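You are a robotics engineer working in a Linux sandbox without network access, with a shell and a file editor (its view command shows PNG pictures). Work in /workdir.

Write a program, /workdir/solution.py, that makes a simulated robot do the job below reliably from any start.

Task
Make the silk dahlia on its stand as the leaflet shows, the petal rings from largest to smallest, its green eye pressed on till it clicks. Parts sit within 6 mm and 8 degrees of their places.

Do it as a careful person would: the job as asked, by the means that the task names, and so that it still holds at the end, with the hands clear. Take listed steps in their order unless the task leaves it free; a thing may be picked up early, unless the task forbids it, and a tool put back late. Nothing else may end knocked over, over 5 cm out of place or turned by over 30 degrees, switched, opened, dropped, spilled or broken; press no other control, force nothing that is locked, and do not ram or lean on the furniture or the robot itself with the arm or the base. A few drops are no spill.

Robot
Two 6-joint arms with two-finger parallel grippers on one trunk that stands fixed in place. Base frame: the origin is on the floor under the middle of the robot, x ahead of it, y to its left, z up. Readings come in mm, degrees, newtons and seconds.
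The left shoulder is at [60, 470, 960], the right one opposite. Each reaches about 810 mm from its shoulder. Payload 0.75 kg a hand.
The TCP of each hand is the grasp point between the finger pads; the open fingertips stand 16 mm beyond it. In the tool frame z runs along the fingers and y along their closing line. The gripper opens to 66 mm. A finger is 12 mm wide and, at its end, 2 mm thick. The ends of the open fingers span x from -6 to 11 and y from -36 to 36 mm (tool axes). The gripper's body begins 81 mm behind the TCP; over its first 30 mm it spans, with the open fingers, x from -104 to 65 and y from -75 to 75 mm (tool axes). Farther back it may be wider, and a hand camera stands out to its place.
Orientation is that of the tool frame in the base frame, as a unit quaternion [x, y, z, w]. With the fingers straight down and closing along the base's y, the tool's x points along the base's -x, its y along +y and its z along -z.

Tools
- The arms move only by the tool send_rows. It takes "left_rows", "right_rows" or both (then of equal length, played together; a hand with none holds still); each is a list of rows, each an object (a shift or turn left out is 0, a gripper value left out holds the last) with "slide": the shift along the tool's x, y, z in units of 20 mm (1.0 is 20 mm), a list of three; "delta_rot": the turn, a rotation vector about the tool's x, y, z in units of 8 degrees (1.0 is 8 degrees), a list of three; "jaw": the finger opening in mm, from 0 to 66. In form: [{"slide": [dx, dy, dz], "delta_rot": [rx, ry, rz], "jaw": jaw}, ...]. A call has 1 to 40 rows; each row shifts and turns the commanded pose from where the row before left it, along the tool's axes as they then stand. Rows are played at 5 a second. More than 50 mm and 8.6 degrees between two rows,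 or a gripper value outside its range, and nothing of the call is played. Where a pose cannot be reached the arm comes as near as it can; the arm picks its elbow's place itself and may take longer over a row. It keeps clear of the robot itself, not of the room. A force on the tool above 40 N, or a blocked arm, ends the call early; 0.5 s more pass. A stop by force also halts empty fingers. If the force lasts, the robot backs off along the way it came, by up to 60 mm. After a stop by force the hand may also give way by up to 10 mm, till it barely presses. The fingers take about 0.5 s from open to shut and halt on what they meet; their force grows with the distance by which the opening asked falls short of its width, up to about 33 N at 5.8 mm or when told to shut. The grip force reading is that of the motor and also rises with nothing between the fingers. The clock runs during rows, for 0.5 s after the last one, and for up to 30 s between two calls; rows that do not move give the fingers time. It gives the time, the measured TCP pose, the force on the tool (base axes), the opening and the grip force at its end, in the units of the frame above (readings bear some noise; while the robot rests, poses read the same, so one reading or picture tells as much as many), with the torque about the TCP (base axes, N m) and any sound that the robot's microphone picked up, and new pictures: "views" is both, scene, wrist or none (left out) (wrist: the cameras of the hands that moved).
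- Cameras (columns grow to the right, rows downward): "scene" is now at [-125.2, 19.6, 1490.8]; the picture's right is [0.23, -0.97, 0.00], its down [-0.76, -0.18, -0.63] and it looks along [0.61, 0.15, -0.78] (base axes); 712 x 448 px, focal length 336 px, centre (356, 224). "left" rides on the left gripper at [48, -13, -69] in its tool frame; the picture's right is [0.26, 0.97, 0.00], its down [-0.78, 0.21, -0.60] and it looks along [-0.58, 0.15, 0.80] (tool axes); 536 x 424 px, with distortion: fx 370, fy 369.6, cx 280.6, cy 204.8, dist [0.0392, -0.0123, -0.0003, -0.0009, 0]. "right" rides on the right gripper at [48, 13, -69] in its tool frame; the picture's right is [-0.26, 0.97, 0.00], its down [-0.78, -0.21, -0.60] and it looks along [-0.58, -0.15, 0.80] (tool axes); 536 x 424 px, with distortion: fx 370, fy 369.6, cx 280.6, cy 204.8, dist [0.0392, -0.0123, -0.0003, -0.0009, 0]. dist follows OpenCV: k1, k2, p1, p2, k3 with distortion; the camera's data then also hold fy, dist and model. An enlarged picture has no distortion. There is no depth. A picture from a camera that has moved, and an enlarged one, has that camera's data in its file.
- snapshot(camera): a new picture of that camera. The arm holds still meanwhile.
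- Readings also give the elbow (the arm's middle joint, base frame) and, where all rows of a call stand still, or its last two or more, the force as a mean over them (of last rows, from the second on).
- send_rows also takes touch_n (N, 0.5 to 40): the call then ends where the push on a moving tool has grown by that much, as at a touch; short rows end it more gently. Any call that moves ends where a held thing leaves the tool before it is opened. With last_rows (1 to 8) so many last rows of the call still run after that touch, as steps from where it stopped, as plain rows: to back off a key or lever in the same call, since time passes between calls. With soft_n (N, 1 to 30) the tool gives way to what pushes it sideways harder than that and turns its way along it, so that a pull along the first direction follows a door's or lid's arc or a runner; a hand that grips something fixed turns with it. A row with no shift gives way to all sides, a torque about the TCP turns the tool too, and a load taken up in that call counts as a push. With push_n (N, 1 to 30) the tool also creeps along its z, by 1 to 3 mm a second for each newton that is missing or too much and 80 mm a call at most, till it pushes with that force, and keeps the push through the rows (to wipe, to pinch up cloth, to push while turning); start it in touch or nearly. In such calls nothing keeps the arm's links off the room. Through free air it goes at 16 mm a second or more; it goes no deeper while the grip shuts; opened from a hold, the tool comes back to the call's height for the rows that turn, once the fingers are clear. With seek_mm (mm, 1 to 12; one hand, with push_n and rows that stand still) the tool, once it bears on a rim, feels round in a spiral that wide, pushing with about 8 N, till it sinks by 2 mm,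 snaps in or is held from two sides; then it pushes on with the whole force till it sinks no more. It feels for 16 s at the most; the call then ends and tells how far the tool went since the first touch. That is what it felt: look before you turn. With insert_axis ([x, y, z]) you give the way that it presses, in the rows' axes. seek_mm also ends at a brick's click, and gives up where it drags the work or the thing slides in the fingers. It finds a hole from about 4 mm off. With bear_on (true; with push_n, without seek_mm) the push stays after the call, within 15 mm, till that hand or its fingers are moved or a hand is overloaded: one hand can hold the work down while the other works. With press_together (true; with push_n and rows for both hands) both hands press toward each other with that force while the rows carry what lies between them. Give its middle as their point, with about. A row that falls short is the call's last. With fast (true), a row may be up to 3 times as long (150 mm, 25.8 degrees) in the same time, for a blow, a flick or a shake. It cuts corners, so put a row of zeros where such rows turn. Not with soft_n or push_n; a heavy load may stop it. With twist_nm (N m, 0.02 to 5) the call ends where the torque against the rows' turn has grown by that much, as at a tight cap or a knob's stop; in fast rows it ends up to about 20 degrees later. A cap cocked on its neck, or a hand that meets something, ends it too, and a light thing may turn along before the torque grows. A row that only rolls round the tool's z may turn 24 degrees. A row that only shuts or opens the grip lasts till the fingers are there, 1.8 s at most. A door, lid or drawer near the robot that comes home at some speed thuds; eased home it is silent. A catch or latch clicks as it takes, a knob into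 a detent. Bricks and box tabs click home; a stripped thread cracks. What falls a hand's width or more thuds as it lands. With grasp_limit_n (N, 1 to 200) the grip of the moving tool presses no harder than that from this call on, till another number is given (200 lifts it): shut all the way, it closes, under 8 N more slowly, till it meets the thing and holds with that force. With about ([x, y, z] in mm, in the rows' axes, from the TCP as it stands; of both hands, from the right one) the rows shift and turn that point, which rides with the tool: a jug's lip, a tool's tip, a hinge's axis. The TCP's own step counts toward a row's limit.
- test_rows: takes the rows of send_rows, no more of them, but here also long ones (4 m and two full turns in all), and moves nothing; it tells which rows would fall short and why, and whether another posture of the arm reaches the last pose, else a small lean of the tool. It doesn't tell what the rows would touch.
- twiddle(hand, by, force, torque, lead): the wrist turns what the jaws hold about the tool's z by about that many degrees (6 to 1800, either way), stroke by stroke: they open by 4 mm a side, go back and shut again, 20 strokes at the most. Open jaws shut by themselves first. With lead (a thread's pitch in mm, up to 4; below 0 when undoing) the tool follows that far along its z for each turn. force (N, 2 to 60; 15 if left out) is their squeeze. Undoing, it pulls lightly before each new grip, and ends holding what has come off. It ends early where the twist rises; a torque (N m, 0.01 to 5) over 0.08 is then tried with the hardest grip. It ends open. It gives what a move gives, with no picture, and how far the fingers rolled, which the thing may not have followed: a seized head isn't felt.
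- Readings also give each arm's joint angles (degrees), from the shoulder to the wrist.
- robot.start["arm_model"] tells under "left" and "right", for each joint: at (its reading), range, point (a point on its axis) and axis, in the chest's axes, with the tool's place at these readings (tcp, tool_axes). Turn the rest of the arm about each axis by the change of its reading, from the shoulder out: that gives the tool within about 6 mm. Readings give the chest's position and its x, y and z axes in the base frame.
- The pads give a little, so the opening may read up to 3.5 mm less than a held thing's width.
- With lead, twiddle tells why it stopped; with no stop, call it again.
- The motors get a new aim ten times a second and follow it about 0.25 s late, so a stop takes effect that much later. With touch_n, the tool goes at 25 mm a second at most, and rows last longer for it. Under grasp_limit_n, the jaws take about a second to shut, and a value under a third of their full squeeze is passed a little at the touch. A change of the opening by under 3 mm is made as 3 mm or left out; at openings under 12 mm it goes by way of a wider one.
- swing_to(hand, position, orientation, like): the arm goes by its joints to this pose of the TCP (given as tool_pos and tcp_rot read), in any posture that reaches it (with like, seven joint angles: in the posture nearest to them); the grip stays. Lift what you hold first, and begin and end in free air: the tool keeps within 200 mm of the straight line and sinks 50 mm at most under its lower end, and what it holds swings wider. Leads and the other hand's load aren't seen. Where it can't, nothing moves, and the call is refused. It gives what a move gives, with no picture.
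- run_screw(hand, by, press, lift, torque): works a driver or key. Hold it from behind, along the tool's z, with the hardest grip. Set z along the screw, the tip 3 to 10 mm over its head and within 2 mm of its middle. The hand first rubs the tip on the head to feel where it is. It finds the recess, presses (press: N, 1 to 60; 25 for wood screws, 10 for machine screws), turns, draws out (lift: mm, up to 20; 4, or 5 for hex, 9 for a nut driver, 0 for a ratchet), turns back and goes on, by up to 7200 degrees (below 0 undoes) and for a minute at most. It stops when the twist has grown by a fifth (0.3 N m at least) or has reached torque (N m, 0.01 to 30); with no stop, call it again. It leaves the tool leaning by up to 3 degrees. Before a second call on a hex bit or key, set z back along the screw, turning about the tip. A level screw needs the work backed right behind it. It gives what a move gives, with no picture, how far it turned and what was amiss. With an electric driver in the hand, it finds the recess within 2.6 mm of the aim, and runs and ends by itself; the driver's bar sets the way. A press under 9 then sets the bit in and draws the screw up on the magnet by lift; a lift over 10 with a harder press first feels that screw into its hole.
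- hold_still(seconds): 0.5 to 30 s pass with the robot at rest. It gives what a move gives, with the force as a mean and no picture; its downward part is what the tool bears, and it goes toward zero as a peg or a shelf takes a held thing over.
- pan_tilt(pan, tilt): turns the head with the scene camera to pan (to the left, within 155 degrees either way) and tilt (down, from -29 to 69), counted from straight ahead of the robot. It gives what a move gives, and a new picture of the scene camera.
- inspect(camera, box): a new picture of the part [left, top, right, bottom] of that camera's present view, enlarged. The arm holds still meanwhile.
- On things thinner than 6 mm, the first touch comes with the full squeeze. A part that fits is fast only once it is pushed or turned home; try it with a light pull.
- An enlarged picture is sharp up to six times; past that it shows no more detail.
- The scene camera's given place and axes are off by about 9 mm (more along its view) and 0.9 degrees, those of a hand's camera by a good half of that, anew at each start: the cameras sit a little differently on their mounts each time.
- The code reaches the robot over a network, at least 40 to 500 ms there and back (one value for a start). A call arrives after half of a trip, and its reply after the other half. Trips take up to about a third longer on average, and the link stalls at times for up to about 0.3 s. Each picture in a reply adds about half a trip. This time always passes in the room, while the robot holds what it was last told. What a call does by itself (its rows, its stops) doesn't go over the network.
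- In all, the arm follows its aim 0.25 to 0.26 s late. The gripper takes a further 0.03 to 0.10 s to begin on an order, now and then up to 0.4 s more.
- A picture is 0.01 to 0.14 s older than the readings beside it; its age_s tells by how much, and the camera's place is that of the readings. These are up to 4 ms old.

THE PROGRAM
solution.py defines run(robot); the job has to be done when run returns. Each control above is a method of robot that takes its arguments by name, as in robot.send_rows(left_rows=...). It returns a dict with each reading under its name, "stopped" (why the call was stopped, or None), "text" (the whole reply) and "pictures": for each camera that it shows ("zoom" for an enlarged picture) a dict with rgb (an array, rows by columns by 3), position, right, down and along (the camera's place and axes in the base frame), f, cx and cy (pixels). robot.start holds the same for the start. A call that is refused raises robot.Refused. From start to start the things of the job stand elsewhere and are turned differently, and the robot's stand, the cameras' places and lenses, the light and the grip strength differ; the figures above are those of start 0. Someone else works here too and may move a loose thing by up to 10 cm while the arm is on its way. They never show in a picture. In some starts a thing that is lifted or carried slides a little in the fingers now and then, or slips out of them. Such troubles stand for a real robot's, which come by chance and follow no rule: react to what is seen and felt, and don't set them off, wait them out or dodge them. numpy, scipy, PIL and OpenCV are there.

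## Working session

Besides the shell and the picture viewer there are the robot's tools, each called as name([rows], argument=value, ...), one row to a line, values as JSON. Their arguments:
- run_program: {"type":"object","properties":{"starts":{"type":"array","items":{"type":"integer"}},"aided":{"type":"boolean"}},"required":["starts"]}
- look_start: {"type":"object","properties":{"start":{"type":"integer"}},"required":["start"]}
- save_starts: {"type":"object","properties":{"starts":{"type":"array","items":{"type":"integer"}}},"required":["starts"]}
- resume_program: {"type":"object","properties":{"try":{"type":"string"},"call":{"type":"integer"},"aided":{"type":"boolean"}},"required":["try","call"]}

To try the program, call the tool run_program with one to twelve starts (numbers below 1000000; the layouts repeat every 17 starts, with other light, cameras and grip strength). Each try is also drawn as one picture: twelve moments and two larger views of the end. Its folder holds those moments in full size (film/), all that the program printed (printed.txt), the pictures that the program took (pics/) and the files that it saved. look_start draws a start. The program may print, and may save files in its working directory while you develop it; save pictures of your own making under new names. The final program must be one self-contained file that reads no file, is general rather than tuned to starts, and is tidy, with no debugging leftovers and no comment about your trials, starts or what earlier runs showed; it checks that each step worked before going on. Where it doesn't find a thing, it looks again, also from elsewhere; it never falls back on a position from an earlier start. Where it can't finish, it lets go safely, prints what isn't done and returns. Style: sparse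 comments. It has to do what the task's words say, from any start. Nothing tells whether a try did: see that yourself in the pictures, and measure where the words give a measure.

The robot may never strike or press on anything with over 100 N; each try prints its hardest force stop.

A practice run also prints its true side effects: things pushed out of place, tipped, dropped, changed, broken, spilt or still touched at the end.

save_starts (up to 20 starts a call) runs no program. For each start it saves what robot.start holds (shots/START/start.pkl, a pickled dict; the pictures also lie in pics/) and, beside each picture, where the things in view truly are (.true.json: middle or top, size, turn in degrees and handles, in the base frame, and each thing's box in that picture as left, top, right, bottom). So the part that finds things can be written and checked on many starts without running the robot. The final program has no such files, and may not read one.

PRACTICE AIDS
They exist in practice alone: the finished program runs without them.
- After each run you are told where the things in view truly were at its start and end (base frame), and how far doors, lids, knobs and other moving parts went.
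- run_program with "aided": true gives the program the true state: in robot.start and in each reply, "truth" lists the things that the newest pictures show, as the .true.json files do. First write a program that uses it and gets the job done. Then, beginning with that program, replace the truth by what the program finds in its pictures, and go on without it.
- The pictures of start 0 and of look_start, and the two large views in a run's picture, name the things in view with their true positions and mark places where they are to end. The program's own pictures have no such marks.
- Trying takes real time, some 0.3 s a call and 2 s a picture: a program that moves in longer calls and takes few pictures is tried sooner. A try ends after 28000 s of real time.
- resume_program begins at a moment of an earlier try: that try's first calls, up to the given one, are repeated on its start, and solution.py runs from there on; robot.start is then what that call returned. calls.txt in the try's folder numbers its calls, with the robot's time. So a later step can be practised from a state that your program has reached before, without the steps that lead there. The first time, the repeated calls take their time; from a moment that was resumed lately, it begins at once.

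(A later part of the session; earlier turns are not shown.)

```bash
cd /workdir && sed -n 275,415p src/g_job.py
```

```text
        sights = unit(across(R @ (point - other.seat[0]), UP))
        pairs = cost[:, None] + cost + 20 * (sights @ sights.T) ** 2
        if np.isinf(pairs.min()):
            raise Trouble("the stand can't be watched")
        tip, axis = hand.held
        low, sides, offsets = hand.at(tip - axis * (STEM_LENGTH - 25)), [], []
        for k in sorted(np.unravel_index(np.argmin(pairs), pairs.shape), key=lambda k: norm(q[k] - other.q)):
            other.follow(route(other, q[k], posts), jaw=60, rest=2)
            spot = self.sight_level(other, "stand's hole", self.stand, 12) + low - self.stand
            offset, side = find_rod(other.look(spot, 32), spot)
            sides.append(side[:2])
            offsets.append(offset)
        note('foot', np.linalg.solve(sides, offsets), 'angle %.0f' % angle(*sides))
        hand.held = tip, unit((hand.at(tip) - low - np.r_[np.linalg.solve(sides, offsets), 0]) @ hand.R)
        return tip - hand.held[1] * STEM_LENGTH

    def plant_stem(self, hand):
        axis, end = hand.held[1], self.stem_in_hand(hand)
        R = self.stance(hand, [self.stand + UP * 40, self.stand - UP * 35], end, leanings(UP, [lean_of(axis)])[0])
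        R = turn_onto(R @ axis, UP) @ R
        self.go(hand, hand.ik(self.stand + UP * 35 - R @ end, R), rest=2)
        for _ in range(8):
            guess, end = self.stem_in_hand(hand), self.find_foot(hand)
            R = turn_onto(hand.R @ hand.held[1], UP) @ hand.R
            hand.move(self.stand + UP * 18 - R @ end, R, 6)
            if norm(end - guess) < 3:
                hand.lower(self.stand, end, [13, 9, 6, 4])
                hand.hover(self.stand, end, 3, 0.7)
                if hand.sink(self.stand, end, 4):
                    hand.lower(self.stand, end, [-9, -15, -21, -26, -30], within=0.9)
                note('planted', hand.at(end) - self.stand, hand.force)
                if (hand.at(end) - self.stand)[2] < -22:
                    break
                note('MISS')
                hand.move(hand.p + UP * (self.stand[2] + 20 - hand.at(end)[2]), step=8)
        else:
            raise Trouble("the stem doesn't go into the stand")
        hand.release(60)
        self.tip = self.stand + UP * TIP_HEIGHT
        hand.move(hand.p + UP * 45)

    def set_stem(self):
        hand = max(self.hands, key=lambda hand: hand.load is self.stem)
        if self.tip is None:
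            if hand.load is None:
                hand = self.need(self.stem)
                self.take_stem(hand)
            self.plant_stem(hand)
        other = self.other(hand)
        tip = self.measure(hand, "stem's tip", self.tip, 10, 130)
        note('tip', tip - self.stand)
        if abs(tip[2] - self.stand[2] - TIP_HEIGHT) > 4:
            raise Trouble("the stem is not down in the stand")
        other.correct(other.zero, tip - self.measure(other, "stem's tip", tip, 9, 130))
        self.tip = tip
        self.loose.remove(self.stem)

    def hub(self, hand, part, spot, axis, spread, tilt):
        """Two poses (top, axis) of a part that one picture leaves open, and a mark up to 1."""
        if part is self.eye:
            return self.eye_pose(hand, spot, axis, spread, tilt)
        if spread > 6:
            poses, _ = find_bore(hand.look(spot, spread + 8), spot, axis, 3.0, part.face, spread, tilt)
            spot, axis, tilt = *poses[0], 14
        return find_bore(hand.look(spot, 10), spot, axis, 3.0, part.face, 6, tilt)

    def eye_pose(self, hand, top, axis, spread, tilt):
        middle = top - 7 * axis
        if spread > 6:
            middle = find_eye(hand.look(middle, spread + 10), middle, [axis], spread, 20)[0]
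        view = hand.look(middle, 15)
        axes = axes_round(axis, 14) if tilt < 30 else [UP, *circle(0, UP, 1, 12)]
        middle, axis, share = find_eye(view, middle, axes, 6, 10)
        if tilt >= 30 and abs(axis[2]) > 0.7:
            up = axis * np.sign(axis[2])
            axis = -up if find_bore(view, middle + 7 * up, up, 2.7, 7.4, 5, 14)[1] > 0.6 else up
            middle, axis, share = find_eye(view, middle, [axis], 4, 10)
        return [(middle + 7 * axis, axis)] * 2, share

    def locate(self, hand, part):
        """The top and axis of a loose part, from two views that agree."""
        spot, found, ways = part.place, [], [UP, *unit(UP + circle(0, UP, 0.53, 6))]
        while ways:
            try:
                self.face(hand, spot, 150 if found else 180, axis=ways.pop(0))
            except Trouble:
                continue
            poses, mark = self.hub(hand, part, spot, UP, 12 if found else 40, 56)
            note('   view', poses[0][0] - part.place, 'tilt %.0f %.0f mark %.2f' % (angle(poses[0][1], UP), angle(poses[1][1], UP), mark))
            if mark < 0.5:
                continue
            sight = unit(hand.view.eye - poses[0][0])
            for (top, axis), (earlier, earlier_sight) in sorted(((a, b) for a in poses for b in found),
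                                                                key=lambda pair: angle(pair[0][1], pair[1][0][1])):
                if angle(sight, earlier_sight) > 12 and angle(axis, earlier[1]) < 9 and norm(top - earlier[0]) < 6:
                    axis = unit(axis + earlier[1])
                    return top, UP * np.sign(axis[2]) if abs(axis[2]) > 0.997 else axis
            found += [(pose, sight) for pose in poses]
            spot = poses[0][0] - (7 * (poses[0][1] - UP) if part is self.eye else 0)
            ways.sort(key=lambda way: min(angle(way, pose[1]) for pose in poses) + norm(way - heading(hand.q[0] + 180)) * 10)
        part.ruled_out.append(part.place)
        raise Trouble(f"the {part.name} is not where it was seen")

    def over_stem(self, part):
        return [self.tip + UP * (part.length - part.depth + height) for height in (40, -12)]

    def placing_costs(self, hand, part):
        R, leans = leanings(UP, part.leans)
        return R, self.rate(hand, self.over_stem(part), part.grip_point(hand), R) + np.abs(leans - min(40, leans[0] - 5)) / 6

    def can_place(self, hand, part):
        return part is self.stem or np.isfinite(self.placing_costs(hand, part)[1].min())

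    def sight_tip(self, hand):
        self.tip = self.sight_level(hand, "stem's tip", self.tip, 25 if self.tries > 1 else 9)

    def find_tip(self, hand, part):
        """Measure the stem's tip from the posture in which the part is to go on."""
        R, costs = self.placing_costs(hand, part)
        R = R[np.argmin(costs)]
        self.go(hand, hand.ik(self.over_stem(part)[0] - R @ part.grip_point(hand), R), jaw=60, rest=2)
        self.sight_tip(hand)

    def askew(self, leaves):
        """The cost of leaves that don't point like those on the stem, as the leaflet has them."""
        return 0.0 if self.leaves is None else (90 - np.abs(angle(leaves, self.leaves) - 90)) / 3

    def choose_grasp(self, hand, part, grip, axis, way):
        """Tool axes from which the part can be both taken and put on, else just taken, to be set down better."""
        point, R = part.grip_point(hand), leanings(axis, part.leans)[0]
        placing, costs = self.placing_costs(hand, part)
        costs = costs.reshape(len(part.leans), 1, -1)
        if part.colour == "leaf":
            part.leaves = find_leaves(hand.look(grip, 55), grip + axis * part.depth, axis)
            held = (part.leaves @ R).reshape(len(part.leans), -1, 3)
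            costs = costs + self.askew(np.einsum("lpij,lgj->lgpi", placing.reshape(len(held), -1, 3, 3), held))
        costs = np.broadcast_to(np.minimum(costs.min(2), 55), (len(costs), len(R) // len(costs))).ravel()
        if part is self.eye:
            turning = leanings(axis, [-138, -135, -100, -90, 90, 100, 135, 138])[0]
            R, costs = np.vstack([R, turning]), np.r_[costs, np.full(len(turning), 60)]
        near = [(*other.place[:2], min(other.size / 2, 50), other.place[2] + other.rim)
```

```bash
cd /workdir && cat src/a_motion.py src/b_plan.py
```

```text
import copy

import cv2
import numpy as np
from scipy import ndimage
from scipy.optimize import least_squares, linear_sum_assignment
from scipy.spatial.transform import Rotation

UP = np.array([0.0, 0.0, 1.0])
HANDS = ("left", "right")


class Trouble(Exception):
    """A step did not work."""


def unit(v):
    v = np.asarray(v, float)
    return v / np.linalg.norm(v, axis=-1, keepdims=True)


def norm(v):
    return np.linalg.norm(v, axis=-1)


def turn(vector):
    return Rotation.from_rotvec(vector, degrees=True).as_matrix()


def turn_of(matrix):
    return Rotation.from_matrix(matrix).as_rotvec(degrees=True)


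def angle(a, b):
    return np.degrees(np.arccos(np.clip(np.sum(unit(a) * unit(b), -1), -1, 1)))


def turn_onto(a, b):
    axis = np.cross(a, b)
    return turn(unit(axis) * angle(a, b)) if norm(axis) > 1e-9 else np.eye(3)


def heading(degrees):
    a = np.radians(degrees)
    return np.stack([np.cos(a), np.sin(a), np.zeros_like(a)], -1)


def across(v, axis):
    return v - np.sum(v * axis, -1, keepdims=True) * axis


def cross_axes(axis):
    u = unit(np.cross(axis, [0, 1, 0] if abs(axis[1]) < 0.9 else [1, 0, 0]))
    return u, np.cross(axis, u)


def leaning(axis, toward, lean):
    """Tool axes with the fingers leaning off -axis and the hand camera on top."""
    toward = unit(across(toward, axis))
    c, s = np.cos(np.radians(lean)), np.sin(np.radians(lean))
    x, z = toward * c + axis * s, toward * s - axis * c
    return np.stack([x, np.cross(z, x), z], -1)


def leanings(axis, leans):
    """Tool axes for these leans toward all sides, and the lean of each."""
    return np.array([leaning(axis, toward, lean) for lean in leans for toward in circle(0, axis, 1, 72)]), np.repeat(leans, 72)


def lean_of(axis):
    """The lean of the fingers against an axis that is given in the tool's frame."""
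    return np.degrees(np.arctan2(axis[0], -axis[2]))


class Arm:
    """Kinematics, and moves that allow for the sag and friction of the joints."""

    LOW = np.array([-170, -100, 16, -168, -100, -170.0])
    HIGH = np.array([170, 67, 170, 168, 120, 170.0])

    def __init__(self, robot, hand):
        self.robot, self.hand = robot, hand
        model = robot.start["arm_model"][hand]
        points = np.array(model["point"]) + robot.start["chest position"]
        tcp = np.array(model["tcp"]) + robot.start["chest position"]
        self.shoulder = points[1]
        self.links = norm(np.diff([points[1], points[3], points[5], tcp], axis=0))
        self.crook = np.degrees(np.arctan2(60, 300))
        self.signs = np.array([-1, 1, 1, -1, 1, -1] if hand == "left" else [1] * 6)
        self.side = 1 if hand == "left" else -1
        self.zero, self.aim, self.bias, self.offset = np.zeros(6), np.zeros(6), np.zeros(3), np.zeros(3)
        self.read(robot.start)
        self.fix, self.way, self.heard_click = np.zeros((6, 2)), np.zeros(6), False
        self.aim = self.q + self.slack(self.q)[0]
        self.doubt = np.tile(np.diag([0.3, 0.15]) ** 2, (6, 1, 1))

    def read(self, reply):
        name = self.hand + "_"
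        self.reply = reply
        self.width = reply[name + "gripper_width"]
        self.force = np.array(reply[name + "contact_force"], float)
        self.motors = np.array(reply[name + "joint angles"])[[0, 1, 3, 4, 5, 6]] * self.signs
        self.told = np.array(reply[name + "tool_pos"], float), Rotation.from_quat(reply[name + "tcp_rot"]).as_matrix()
        self.locate(self.told[0] + self.bias, self.told[1])

    def locate(self, p, R):
        """The true pose from one that the motors give."""
        self.motors = self.ik(p + self.offset, R, self.motors)
        self.correct(self.zero)

    def correct(self, zero, shift=0.0):
        """Set the joints' offsets, and shift the whole arm."""
        self.aim, self.zero = self.aim + zero - self.zero, zero
        self.shoulder, self.offset = self.shoulder + shift, self.offset + shift
        self.q = self.motors + self.zero
        self.p, self.R = self.fk(self.q)

    def chain(self, q):
        """Elbow, wrist, TCP and tool axes."""
        q = np.asarray(q, float)
        out = heading(q[..., 0])
        upper, fore = np.radians(q[..., 1:2] + self.crook), np.radians(q[..., 1:2] + q[..., 2:3])
        elbow = self.shoulder + self.links[0] * (out * np.sin(upper) + UP * np.cos(upper))
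        wrist = elbow + self.links[1] * (out * np.sin(fore) + UP * np.cos(fore))
        R = self.forearm(q[..., 0], q[..., 1] + q[..., 2])
        R = R @ Rotation.from_euler("ZYZ", q[..., 3:], degrees=True).as_matrix()
        return elbow, wrist, wrist + self.links[2] * R[..., 2], R

    @staticmethod
    def forearm(waist, slope):
        return Rotation.from_euler("ZY", np.stack([waist, slope], -1), degrees=True).as_matrix()

    def fk(self, q):
        return self.chain(q)[2:]

    def ik(self, p, R, near=None):
        """Joint angles, elbow up; out of reach the elbow comes out straight."""
        a, b, c = self.links
        w = p - c * R[..., 2] - self.shoulder
        far = np.minimum(norm(w), a + b - 1e-6)
        waist = np.degrees(np.arctan2(w[..., 1], w[..., 0]))
        slope = np.degrees(np.arctan2(norm(w[..., :2]), w[..., 2]))
        upper = slope - np.degrees(np.arccos(np.clip((a * a + far * far - b * b) / (2 * a * far), -1, 1)))
        fore = slope + np.degrees(np.arccos(np.clip((b * b + far * far - a * a) / (2 * b * far), -1, 1)))
        M = np.swapaxes(self.forearm(waist, fore), -1, -2) @ R
        wrist = np.degrees([np.arctan2(M[..., 1, 2], M[..., 0, 2]), np.arccos(np.clip(M[..., 2, 2], -1, 1)),
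                            np.arctan2(M[..., 2, 1], -M[..., 2, 0])])
        q = np.stack([waist, upper - self.crook, fore - upper + self.crook, *wrist], -1)
        if near is None:
            return q
        both = np.array([q, q * [1, 1, 1, 1, -1, 1] + [0, 0, 0, 180, 0, 180]])
        both = near + (both - near + 180) % 360 - 180
        return both[np.argmin(norm(both - near))]

    def margin(self, q):
        return np.minimum(q - self.zero - self.LOW, self.HIGH - q + self.zero).min(-1)

    def slack(self, q):
        """Sag and half the friction band of each joint, in degrees of command."""
        load = norm((self.chain(q)[1] - self.shoulder)[:2]) / 420
        sag = np.array([0, -load, -0.5 * np.sin(np.radians(q[1] + q[2])), 0, -0.05, 0])
        band = np.array([0.12, 0.35 + 0.38 * load, 0.43, 0.2, 0.2, 0.22])
        return sag + self.fix[:, 0], np.maximum(band + self.fix[:, 1], 0.03)

    def rows(self, start, goal):
        """The fewest rows from one aim to another, and the aim after each."""
        count = int(np.abs(goal - start).max() / 12)
        while True:
            count += 1
            aims = np.linspace(start, goal, count + 1)
            p, R = self.fk(aims - self.zero)
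            slides = np.einsum("nji,nj->ni", R[:-1], np.diff(p, axis=0))
            turns = turn_of(np.swapaxes(R[:-1], 1, 2) @ R[1:])
            if norm(slides).max() < 46 and norm(turns).max() < 8.3:
                return [({"slide": (slide / 20).tolist(), "delta_rot": (spin / 8).tolist()}, aim)
                        for slide, spin, aim in zip(slides, turns, aims[1:])]

    def send(self, aims, jaw=None, rest=1, **options):
        aims = [self.aim, *aims]
        steps = [step for pair in zip(aims, aims[1:]) for step in self.rows(*pair)] + [({}, aims[-1]) for _ in range(rest)]
        if jaw is not None:
            steps[0][0]["jaw"] = float(np.clip(jaw, 0, 66))
        for first in range(0, len(steps), 40):
            rows, aims = zip(*steps[first:first + 40])
            self.read(self.robot.send_rows(**{self.hand + "_rows": list(rows)}, **options))
            self.aim = aims[-1]
            self.heard_click |= any(word in str(self.reply.get("heard")) for word in ("snap", "click"))
            if self.reply["stopped"] or "out of reach" in self.reply["text"]:
                self.aim, self.way = self.q, np.zeros(6)
                self.doubt[:, 0, 0] += 1
                raise Trouble(self.reply["stopped"] or "the arm fell short of a pose")

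    def follow(self, path, jaw=None, **options):
        """Go through joint angles; each joint's command leads by its friction."""
        start, path = self.q, np.array(path)
        ways = np.diff(np.vstack([start, path]), axis=0)
        ways = np.clip(ways * len(path) / [0.03, 0.03, 0.04, 0.1, 0.1, 0.1], -1, 1)
        aims = []
        for q, way in zip([start, *path], [ways[0], *ways]):
            sag, band = self.slack(q)
            aims.append(q + sag + band * way)
        self.way = ways[-1]
        self.send(aims, jaw, **options)
        self.learn(path[-1] - self.q, ways[-1], norm(path[-1] - start))

    def learn(self, short, way, travel):
        """Update each joint's sag and friction; a stretched arm tells little about them."""
        bend = np.sin(np.radians(np.clip(1.5 * (self.q[2] - self.crook), 3, 90)))
        noise = np.array([0.1, 0.1 / bend, 0.18 / bend, 0.4, 0.3 / bend, 0.4]) ** 2
        for j in range(6):
            self.doubt[j] += np.diag([0.03 ** 2 + min(0.008 * travel, 0.3) ** 2, 0.01 ** 2])
            if abs(way[j]) == 1:
                h = np.array([1, way[j]])
                gain = self.doubt[j] @ h / (h @ self.doubt[j] @ h + noise[j])
                self.fix[j] += gain * np.clip(short[j], -2, 2)
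                self.doubt[j] -= np.outer(gain, h @ self.doubt[j])

    def line(self, p, R, step):
        spin = turn_of(R @ self.R.T)
        count = int(max(norm(p - self.p) / step, norm(spin) / 6)) + 1
        path = [self.q]
        for s in np.arange(1, count + 1) / count:
            path.append(self.ik(self.p + (p - self.p) * s, turn(spin * s) @ self.R, path[-1]))
        return np.array(path[1:])

    def move(self, p, R=None, step=20, **options):
        path = self.line(np.asarray(p, float), self.R if R is None else R, step)
        if self.margin(path).min() < min(self.margin(self.q), 0) - 3.5:
            raise Trouble("a pose is out of reach")
        self.follow(path, **options)

    def rise(self, height):
        """Go straight up, and inward as far as the arm's length calls for."""
        goals = self.p + UP * height - heading(self.q[0]) * np.linspace(0, 2 * height, 15)[:, None]
        self.move(goals[np.argmax(np.minimum(self.ik(goals, self.R)[:, 2], 21))], step=10)

    def creep(self, goal, point, way=-UP, within=0.4):
        """A short step of a point of the tool: onward with the arm, sideways with the wrist, whose friction is least."""
        miss = goal - self.at(point)
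        p, R = self.fk(self.q + 0.01 * np.eye(6)[3:5])
        step = np.linalg.solve(np.vstack([(p + R @ point - self.at(point)) / 0.01, way]).T, miss)
        if norm(across(miss, way)) < within:
            step = np.array([0, 0, miss @ way])
        p, R = self.fk(self.aim)
        aim = self.ik(p + way * max(step[2], 0), R, self.aim)
        aim[3:5] += 0.8 * step[:2]
        turning = np.where(np.abs(aim - self.aim) > 0.06, np.sign(aim - self.aim), self.way)
        aim[3:5] += 0.125 * (turning - self.way)[3:5] * step[:2].any()
        self.way = turning
        self.send(np.linspace(self.aim, aim, int(norm(miss) / 4) + 2)[1:])

    def lower(self, goal, point, heights, way=-UP, within=0.4):
        """Creep through these heights over the goal; False if something blocks the way."""
        for height in heights:
            self.creep(goal - way * height, point, way, within)
            if self.force[2] > 6.5:
                return False
        return True

    def hover(self, goal, point, height, within, way=-UP):
        for _ in range(8):
            if self.aside(goal, point, way) > within:
                self.creep(goal - way * height, point, way)

    def reach_for(self, goal, point, clear, way):
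        """Line up at a clear height and creep to the goal; gives by how much the point stays short."""
        self.lower(goal, point, [clear + 4, clear + 1], way)
        self.hover(goal, point, clear, 0.9, way)
        free = self.lower(goal, point, np.linspace(clear, 0, int(clear / 3.5) + 2)[1:], way, 0.7)
        for _ in range(4):
            if free and ((goal - self.at(point)) @ way > 0.7 or self.aside(goal, point, way) > 1.2):
                free = self.lower(goal, point, [0], way, 0.7)
        return (goal - self.at(point)) @ way

    def sink(self, goal, point, depth):
        """Go down past the goal in small steps; False if the load lands there."""
        for _ in range(9):
            height = (self.at(point) - goal)[2]
            if height < -depth or not self.lower(goal, point, [height - 2.5], within=0.9 if height > 1 else 5):
                break
        return (self.at(point) - goal)[2] < -depth

    def unload(self):
        """Take the push off the tool, so that it doesn't jump when it comes free."""
        if self.force[2] > 4:
            self.follow([self.q])

    def aside(self, goal, point, way=-UP):
        return norm(across(goal - self.at(point), way))

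    def at(self, point):
        return self.p + self.R @ point

    def arc(self, start, goal):
        (p0, R0), (p1, R1) = self.fk(start), self.fk(goal)
        count = int(max(norm(p1 - p0) / 35, np.abs(goal - start).max() / 7)) + 1
        return np.linspace(start, goal, count + 1)[1:]

    def swing(self, q):
        p, R = self.fk(q - self.zero)
        self.read(self.robot.swing_to(hand=self.hand, position=p.tolist(),
                                      orientation=Rotation.from_matrix(R).as_quat().tolist(),
                                      like=np.insert(q * self.signs, 2, 0).tolist()))
        self.aim = np.array(q, float)

    def grip(self, jaw, **options):
        self.send([], jaw, rest=2, **options)


TABLE = 740.0
BOARD, STAND_TOP = TABLE + 8, TABLE + 40
AREA = (200, 1000), (-650, 660)
PARK = np.array([0, -35, 115, 0, 90, 0.0])
# The hand as balls in tool axes: x, y, z, radius.
HAND_BALLS = np.array(
    [(0, s * y, z, r) for s in (-1, 1) for y, z, r in ((20, -25, 19), (24, -52, 28), (28, -90, 28), (58, -90, 26))]
    + [(52, 0, -76, 27), (-84, 12, -112, 26), (-84, -12, -112, 26), (-50, 0, -115, 24), (0, 0, -92, 30),
       (0, 0, -130, 38), (0, 0, -165, 38), (0, 0, -200, 42)], float)
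NO_LOAD = np.array([[0, 0, 8, 8.0]])


def gap_to(points, posts):
    """Distance from points to upright posts (x, y, radius, top); below zero inside."""
    gap = np.full(points.shape[:-1], np.inf)
    for x, y, radius, top in posts:
        aside, above = norm(points[..., :2] - [x, y]) - radius, points[..., 2] - top
        gap = np.minimum(gap, np.hypot(np.maximum(aside, 0), np.maximum(above, 0)) + np.minimum(np.maximum(aside, above), 0))
    return gap


def body(arm, q, load=np.zeros((0, 4))):
    """Centres and radii of the balls that make up the forearm, the hand and its load."""
    elbow, wrist, tcp, R = arm.chain(np.atleast_2d(q))
    balls = np.vstack([HAND_BALLS, load])
    hand = tcp[:, None] + np.einsum("nij,kj->nki", R, balls[:, :3])
    links = wrist[:, None] + (elbow - wrist)[:, None] * np.linspace(0.15, 1, 6)[:, None]
    return np.concatenate([hand, links], 1), np.r_[balls[:, 3], [38] * 6]


def shadow(arm, q):
    """An arm as posts for the other one to keep off."""
    points, radii = body(arm, q, NO_LOAD)
    return [(x, y, radius + 10, z + radius + 10) for (x, y, z), radius in zip(points[0], radii)]


def clearance(arm, q, posts, load=np.zeros((0, 4))):
    """Least gap between the arm with its load and the table, the wall, the robot's platform or the posts."""
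    points, radii = body(arm, q, load)
    x, y, z = np.moveaxis(points, -1, 0)
    platform = np.hypot(np.maximum(x - 180, 0), np.maximum(z - 836, 0))
    gap = np.min([z - BOARD, y - AREA[1][0], platform, gap_to(points, [*posts, (*arm.shoulder[:2], 75, 1000)])], 0)
    return (gap - radii).min(1)


def rate_poses(arm, p, R, posts):
    """Joint angles and a cost for each pose; the cost is infinite where it can't be used."""
    q = arm.ik(p, R)
    gap, margin = clearance(arm, q, posts), arm.margin(q)
    cost = (np.maximum(25 - gap, 0) / 8) ** 2 + (np.maximum(14 - margin, 0) / 5) ** 2
    cost += (np.maximum(32 - q[:, 4], 0) / 7) ** 2 + (q[:, 3] / 70) ** 2
    return q, np.where((gap > 3) & (margin > 0) & (q[:, 4] > 12), cost, np.inf)


def route(arm, goal, posts, load=NO_LOAD):
    """A path of joint angles to the goal that keeps off the posts."""
    def lifted(q, height):
        p, R = arm.fk(q)
        path = [q]
        for z in np.arange(p[2] + 30, height + 30, 30):
            for pull in (0, 15, 30, 60):
                spot = np.r_[p[:2], min(z, height)] - heading(q[0]) * pull
                step = arm.ik(spot, R, path[-1])
                if arm.margin(step) > 0:
                    p = spot
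                    path.append(step)
                    break
        return path

    ends = arm.fk(np.array([arm.q, goal]))[0]
    tight = clearance(arm, [arm.q, goal], posts, load)
    best = None
    for height in (0, 830, 880, 930, 970, 1000, 1030, 1060, 1100, 1150):
        rise, fall = lifted(arm.q, height), lifted(goal, height)[::-1]
        path = np.array([*rise[1:], *arm.arc(rise[-1], fall[0]), *fall[1:]])
        dense = np.linspace(np.vstack([arm.q, path[:-1]]), path, 4)[1:].reshape(-1, 6)
        tcp = arm.fk(dense)[0]
        away = norm(tcp[:, None, :2] - ends[:, :2])
        spare = clearance(arm, dense, posts, load) - np.minimum((tight + 0.5 * away).min(1) - 4, 25)
        spare = min(spare.min(), (tcp[:, 2] - np.minimum((ends[:, 2] + away).min(1) - 5, 825)).min())
        if best is None or spare > best[0] + 1:
            best = spare, path
        if spare >= 0:
            break
    return best[1]
```

```bash
cd /workdir && cat src/c_view.py src/d_find.py
```

```text
class Camera:
    """A pinhole camera."""

    def __init__(self, eye, axes, f, middle, size):
        self.eye, self.axes, self.f = np.array(eye, float), np.array(axes, float), f
        self.middle, self.size = np.array(middle), np.array(size)

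    def depth(self, points):
        return (points - self.eye) @ self.axes[2]

    def scale(self, point):
        """Pixels a millimetre."""
        return self.f / self.depth(point)

    def project(self, points):
        local = (np.asarray(points) - self.eye) @ self.axes.T
        return self.middle + self.f * local[..., :2] / local[..., 2:]

    def ray(self, pixels):
        local = (np.asarray(pixels) - self.middle) / self.f
        return local @ self.axes[:2] + self.axes[2]

    def on_plane(self, pixels, point, normal=UP):
        ray = self.ray(pixels)
        return self.eye + ray * ((point - self.eye) @ normal / (ray @ normal))[..., None]

    def shows(self, pixels):
        return ((pixels > 1) & (pixels < self.size - 1)).all(-1)

    def box(self, points, border=0.0):
        """The box round these points, for an enlarged picture."""
        points = np.atleast_2d(points)
        pixels, border = self.project(points), border * self.scale(points.mean(0))
        low, high = pixels.min(0) - border, pixels.max(0) + border
        half = np.clip(((high - low) / self.size).max(), 1 / 6, 1) * self.size / 2
        middle = np.clip((low + high) / 2, half, self.size - half)
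        return np.r_[middle - half, middle + half].tolist()


class View(Camera):
    """A picture with its camera."""

    def __init__(self, pic):
        rgb = pic["rgb"]
        super().__init__(pic["position"], [pic["right"], pic["down"], pic["along"]], pic["f"],
                         [pic["cx"], pic["cy"]], rgb.shape[1::-1])
        self.rgb = cv2.GaussianBlur(rgb.astype(np.float32), (0, 0), 0.8)

    def colours(self, pixels):
        grid = (pixels - 0.5).astype(np.float32).reshape(len(pixels), -1, 2)
        found = cv2.remap(self.rgb, grid, None, cv2.INTER_LINEAR, borderMode=cv2.BORDER_REPLICATE)
        return found.reshape(pixels.shape[:-1] + (3,))

    def edges(self, pixels, normals, reach):
        """Offset and strength of the sharpest colour step along each normal."""
        steps = np.arange(-reach - 1, reach + 1.01, 0.5)
        strip = self.colours(pixels[:, None] + normals[:, None] * steps[:, None])
        slope = norm(strip[:, 4:] - strip[:, :-4]) / 2
        peak = np.clip(slope.argmax(1), 1, slope.shape[1] - 2)
        a, b, c = (slope[np.arange(len(peak)), peak + k] for k in (-1, 0, 1))
        offset = steps[peak + 2] + 0.25 * np.clip((a - c) / np.minimum(a - 2 * b + c, -1e-6), -2, 2)
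        return offset, b * ((b >= a) & (b >= c) & self.shows(pixels))


def circle(centre, axis, radius, count=48):
    u, v = cross_axes(axis)
    a = np.arange(count)[:, None] * 2 * np.pi / count
    return centre + radius * (u * np.cos(a) + v * np.sin(a))


def line_outline(view, lines):
    a, b = view.project(lines[:, 0]), view.project(lines[:, 1])
    return (a + b) / 2, unit(b - a)[:, ::-1] * [1, -1]


def circle_lines(centre, axis, radius, count=48):
    points = circle(centre, axis, radius, count)
    return np.stack([points, np.roll(points, -1, 0)], 1)


def hull_lines(view, corners, closed, step):
    """A convex shape's outline in short pieces, without the edges between corners from `closed` on."""
    pixels = view.project(corners)
    hull = cv2.convexHull(pixels.astype(np.float32), returnPoints=False).ravel()
    lines = []
    for a, b in zip(hull, np.roll(hull, -1)):
        if min(a, b) < closed:
            count = int(norm(pixels[a] - pixels[b]) / view.scale(corners[a]) / step) + 1
            points = np.linspace(corners[a], corners[b], count + 1)
            lines += zip(points[:-1], points[1:])
    return np.array(lines)


def turned_lines(view, top, axis, profile, step, open_end=False):
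    """The outline of a convex turned shape, given as (radius, depth below its top)."""
    corners = np.vstack([circle(top - axis * depth, axis, radius) for radius, depth in profile])
    return hull_lines(view, corners, len(corners) - 48 * open_end, step)


def fit_shape(views, shape, top, axis, reaches, doubt=(10, 5)):
    """Shift and tilt shape(view, top, axis) onto the edges; also gives the share of it that lies on one.

    The doubt about the given pose is in mm and degrees."""
    first = top, axis
    for reach in reaches:
        marks = []
        for view in views:
            lines = shape(view, top, axis)
            pixels, normals = line_outline(view, lines)
            offset, strength = view.edges(pixels, normals, reach)
            good = strength > 1.0
            marks.append((view, lines.mean(1)[good] - top, (pixels + normals * offset[:, None])[good], normals[good], len(good)))
        sides = np.array(cross_axes(axis))

        def misses(x):
            R = turn(x[3:] @ sides)
            return np.concatenate([np.sum((view.project(top + x[:3] + points @ R.T) - pixels) * normals, 1)
                                   for view, points, pixels, normals, _ in marks])

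        def errors(x):
            miss = misses(x) / max(0.6, reach / 6)
            return np.r_[np.sign(miss) * np.sqrt(np.log1p(miss ** 2)), (top + x[:3] - first[0]) / doubt[0],
                         np.degrees(turn(x[3:] @ sides) @ axis - first[1]) / doubt[1]]

        x = least_squares(errors, np.zeros(5), max_nfev=15, xtol=1e-4, ftol=1e-4).x
        share = np.sum(np.abs(misses(x)) < 1.3) / sum(mark[4] for mark in marks)
        top, axis = top + x[:3], turn(x[3:] @ sides) @ axis
    return top, axis, share


RAYS = 192
STEM_LENGTH, KNOB, TIP_HEIGHT = 178.0, 122.0, 143.5  # the knob counts down from the tip, the tip up from the stand
STEM_TIP = ((1, 0), (2.46, 3.5), (2.46, 8))
EYE_PROFILE = ((3, 0.3), (6.2, 1.4), (8, 3.7), (8, 13.4), (7.4, 14))


def edge_field(view, scale):
    """Edge directions as doubled angles, with strong edges counting no more than clear ones."""
    small = cv2.resize(view.rgb, None, fx=scale, fy=scale, interpolation=cv2.INTER_AREA)
    small = cv2.GaussianBlur(np.log(small + 25), (0, 0), 0.6)
    gx, gy = (cv2.Sobel(small, cv2.CV_32F, *d) / 8 for d in ((1, 0), (0, 1)))
    field = np.dstack([(gx * gx - gy * gy).sum(2), (2 * gx * gy).sum(2)])
    return field / (norm(field)[..., None] + 0.03 ** 2)


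def candidates(view, guess, axes, shape, detail, spread, sizes=(0.92, 1, 1.08), count=5):
    """Places and axes near the guess at which a shape fits the edges best; detail is in mm."""
    scale = min(1.0, 1 / view.scale(guess) / detail)
    field = edge_field(view, scale)
    middle = view.project(guess)
    best, which, tried = np.full(field.shape[:2], -9, np.float32), np.zeros(field.shape[:2], int), []
    for axis in axes:
        pixels, normals = line_outline(view, shape(view, guess, axis))
        doubled = np.stack([normals[:, 0] ** 2 - normals[:, 1] ** 2, 2 * normals[:, 0] * normals[:, 1]], 1)
        for size in sizes:
            cells = np.round((pixels - middle)[:, ::-1] * scale * size).astype(int)
            half = np.abs(cells).max()
            kernel = np.zeros((2 * half + 1, 2 * half + 1, 2), np.float32)
            np.add.at(kernel, tuple(cells.T + half), doubled / len(cells))
            score = sum(cv2.filter2D(field[..., k], -1, kernel[..., k], borderType=cv2.BORDER_CONSTANT) for k in (0, 1))
            which[score > best] = len(tried)
            best = np.maximum(best, score)
            tried.append((axis, size))
    rows, columns = np.nonzero((best == ndimage.maximum_filter(best, 7)) & (best > 0.12))
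    pixels = (np.stack([columns, rows], 1) + 0.5) / scale
    near = np.nonzero(norm(pixels - middle) < spread * view.scale(guess))[0]
    found = []
    for i in near[np.argsort(-best[rows[near], columns[near]])][:count]:
        axis, size = tried[which[rows[i], columns[i]]]
        found.append((view.eye + view.ray(pixels[i]) * view.depth(guess) / size, axis))
    return found


def axes_round(axis, most):
    """Directions that cover a cone about the axis."""
    u, v = cross_axes(axis)
    found = [axis]
    for tilt in np.arange(14, most + 1, 14):
        for a in np.linspace(0, 2 * np.pi, int(tilt / 2.4), endpoint=False):
            found.append(turn((u * np.cos(a) + v * np.sin(a)) * tilt) @ axis)
    return found


def circle_poses(view, pixels, radius):
    """The two (centre, axis) of a circle of this radius that is seen through these pixels."""
    ahead = unit(view.ray(pixels.mean(0)))
    frame = np.array([*cross_axes(ahead), ahead])
    local = view.ray(pixels) @ frame.T
    x, y = (local[:, :2] / local[:, 2:]).T
    a, b, c, d, e = np.linalg.lstsq(np.stack([x * x, 2 * x * y, y * y, 2 * x, 2 * y], 1), np.ones(len(x)), rcond=None)[0]
    (low, mid, high), vectors = np.linalg.eigh([[a, b, d], [b, c, e], [d, e, -1]])
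    if not low < 0 < mid:
        return []
    along, aside = vectors[:, 0] * np.sign(vectors[2, 0]) @ frame, vectors[:, 2] @ frame
    s, c = np.sqrt((high - mid) / (high - low)), np.sqrt((mid - low) / (high - low))
    return [(view.eye + radius * (k * low * s * aside + high * c * along) / np.sqrt(-low * high), -k * s * aside - c * along)
            for k in (-1, 1)]


def first_edges(view, centre, axis, start, end):
    """Going from one radius of a plain face to another, the radius at which its colour first changes, all round."""
    radii = np.linspace(start, end, int(abs(end - start) * view.scale(centre) * 2) + 8)
    strip = view.colours(view.project(centre + circle(0, axis, 1, RAYS)[:, None] * radii[:, None]))
    slope = norm(np.gradient(ndimage.gaussian_filter(strip, (1.5, 1.5, 0), mode=("wrap", "nearest", "nearest")), axis=1))
    most, grain = slope.max(1, keepdims=True), np.median(slope[:, :len(radii) // 4])
    ridge = (slope == ndimage.maximum_filter1d(slope, 9, 1)) & (slope > np.clip(3 * grain + 0.12, 0.03 * most, 0.7 * most))
    peak = ridge[:, 1:-1].argmax(1) + 1
    a, b, c = (slope[np.arange(RAYS), peak + k] for k in (-1, 0, 1))
    found = start + (peak + 0.5 * (a - c) / np.minimum(a - 2 * b + c, -1e-9)) * (radii[1] - start)
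    return np.where(ridge[:, 1:-1].any(1), found, 0)


def rounded(radii, width):
    """The radii of the ellipse that most of these lie on."""
    a = np.arange(RAYS) * 2 * np.pi / RAYS
    waves = np.stack([np.ones(RAYS), np.cos(a), np.sin(a), np.cos(2 * a), np.sin(2 * a)], 1)
    picks = (np.arange(RAYS)[:, None, None] + np.arange(5) * np.array([[RAYS // 5], [RAYS // 8]])).reshape(-1, 5) % RAYS
    fits = np.linalg.solve(waves[picks], radii[picks][..., None])[..., 0] @ waves.T
    fit = fits[np.argmax(np.sum((radii > 0) / (1 + ((fits - radii) / width) ** 2), 1))]
    for _ in range(4):
        weight = 1 / (1 + ((fit - radii) / width) ** 2)
        fit = waves @ np.linalg.lstsq(waves * weight[:, None], radii * weight, rcond=None)[0]
    return fit


def fit_bore(view, centre, axis, bore, face):
    """Both poses of a bore's rim in a flat, plain face, and a mark up to 1."""
    for _ in range(3):
        pixel = 1 / view.scale(centre)
        found = first_edges(view, centre, axis, bore + 1.9, bore - 1.3)
        radii = rounded(found, 0.7 * pixel)
        rim = view.project(centre + circle(0, axis, 1, RAYS) * radii[:, None])
        poses = circle_poses(view, rim, bore) if np.abs(radii - bore).max() < 2.2 else []
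        if not poses:
            return [(centre, axis)] * 2, 0.0
        poses.sort(key=lambda pose: -pose[1] @ axis)
        centre, axis = poses[0]
    outer = first_edges(view, centre, axis, (bore + face) / 2, face + 1.2)
    return poses, np.mean(np.abs(found - radii) < pixel) * min(1, 0.4 + np.mean(np.abs(outer - face) < 0.3 + pixel))


def find_bore(view, guess, axis, bore, face, spread, tilt):
    def shape(view, top, axis):
        return np.vstack([circle_lines(top, axis, radius, 96) for radius in (bore, face)])

    best = [(guess, axis)] * 2, 0.0
    found = candidates(view, guess, axes_round(axis, tilt), shape, bore / 5, spread)
    for centre, start in [*found, (guess, axis), *((centre, axis) for centre, _ in found)]:
        poses, mark = fit_bore(view, centre, start, bore, face)
        if mark > best[1] and 0.8 < view.depth(poses[0][0]) / view.depth(guess) < 1.25:
            best = sorted(poses, key=lambda pose: -pose[1] @ axis), mark
        if best[1] > 0.85:
            break
    return best


def find_shape(view, guess, axes, shape, detail, spread, fits=None, tilt=3, count=8):
    """The best fit of a shape near the guess, as (top, axis, share); `fits` can turn a fit down."""
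    best = guess, axes[0], 0.0
    for top, axis in candidates(view, guess, axes, shape, detail, spread, (0.96, 1, 1.04), count):
        reach = max(4, int(1.5 * detail * view.scale(guess)))
        found = fit_shape([view], shape, top, axis, (reach, max(2, reach // 2), 2), (0.02 * view.depth(guess), tilt))
        if found[2] > best[2] and (fits is None or fits(view, *found[:2])):
            best = found
        if best[2] > 0.85:
            break
    return best


def tip_lines(view, top, axis):
    return np.vstack([circle_lines(top, axis, 1, 48), turned_lines(view, top, axis, STEM_TIP, 0.35, True)])


def hole_lines(view, top, axis):
    return np.vstack([circle_lines(top, axis, 4.5), circle_lines(top - 2 * axis, axis, 3.0, 32)])


def rim_lines(view, top, axis):
    return circle_lines(top, axis, 50, 96)


def eye_lines(view, middle, axis):
    return turned_lines(view, middle + 7 * axis, axis, EYE_PROFILE, 1)


def find_eye(view, middle, axes, spread, tilt):
    """Fit the eye's outline to the patch of its own hue."""
    hue, saturation, _ = cv2.split(cv2.cvtColor(view.rgb / 255, cv2.COLOR_RGB2HSV))
    rows, columns = np.indices(hue.shape)
    near = norm(np.dstack([columns, rows]) - view.project(middle)) < (spread + 4) * view.scale(middle)
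    lime = near & (np.abs(hue - 74) < 17) & (saturation > 0.4)
    if not lime.any():
        return middle, axes[0], 0.0
    patch = copy.copy(view)
    likeness = np.clip(1.6 - np.abs(hue - np.median(hue[lime])) / 11, 0, 1) * np.clip((saturation - 0.15) / 0.2, 0, 1)
    patch.rgb = np.dstack([120 * cv2.GaussianBlur(likeness, (0, 0), 1)] * 3)
    best = middle, axes[0], 0.0
    for axis in axes:
        found = find_shape(patch, middle, [axis], eye_lines, 0.8, spread, tilt=tilt, count=2)
        if found[2] > best[2] + 0.03:
            best = found
    return best


def is_green(view, top, axis):
    red, green, blue = np.median(view.colours(view.project(circle(top, axis, 0.6, 16))), 0)
    return green > 0.97 * red and 0.36 * green < blue < 0.9 * green


FEATURES = {"stem's tip": (tip_lines, 0.14, 0.66, is_green),
            "stand's hole": (hole_lines, 0.6, 0.42, None)}


def greenness(colours):
    red, green, blue = np.moveaxis(colours, -1, 0)
    return (green - np.maximum(red, blue)) / (red + green + blue + 10)


def find_rod(view, guess):
    """How far the stem lies to the side of the guess, and that side's direction."""
    side, offsets = unit(np.cross(UP, guess - view.eye)), np.arange(-30, 30, 0.1)
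    green = greenness(view.colours(view.project(guess + side * offsets[:, None] + UP * np.arange(-10, 11)[:, None, None])).mean(0))
    labels, count = ndimage.label(green > 0.6 * np.percentile(green, 30) + 0.4 * green.max())
    runs = [offsets[labels == label] for label in range(1, count + 1)]
    middles = [run.mean() for run in runs if 3.5 < np.ptp(run) < 15]
    if not middles or green.max() < 0.03:
        raise Trouble("the stem's foot is not to be seen")
    return min(middles, key=abs), side


def find_leaves(view, top, axis):
    """The direction of a collar's leaves."""
    ways = circle(0, axis, 1, 72)
    green = greenness(view.colours(view.project(top - axis * 14 + ways[:, None] * np.arange(22, 50, 3)[:, None]))) > 0.02
    return ways[np.argmax(ndimage.gaussian_filter1d(green.mean(1).reshape(2, -1).sum(0), 3, mode="wrap"))]


def likely_axis(seen, sight, before, noise, square):
    """A tilt hardly shows from straight ahead: weigh what is seen against what was known. Pads hold a cylinder square."""
    lean, side = np.radians(np.meshgrid(lean_of(before) + np.arange(-60, 60.1, 0.5), np.arange(-40, 40.1, 0.5)))
    axes = np.stack([np.sin(lean) * np.cos(side), np.sin(side), -np.cos(lean) * np.cos(side)], -1).reshape(-1, 3)
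    flat = across(np.vstack([seen, axes]), sight)
    squash = (flat[:, :, None] * flat[:, None]).reshape(-1, 9) / 2
    cost = (norm(squash[1:] - squash[0]) / noise) ** 2 + 3 * np.log1p((angle(axes, before) / 2.5) ** 2)
    return axes[np.argmin(cost + 4 * square * np.log1p((axes[:, 1] / 0.025) ** 2))]


def crossing(rays):
    """The point nearest to rays given as (start, direction), and its greatest distance from one."""
    blocks = [np.eye(3) - np.outer(unit(way), unit(way)) for _, way in rays]
    point = np.linalg.solve(sum(blocks), sum(block @ start for block, (start, _) in zip(blocks, rays)))
    return point, max(norm(block @ (point - start)) for block, (start, _) in zip(blocks, rays))
```

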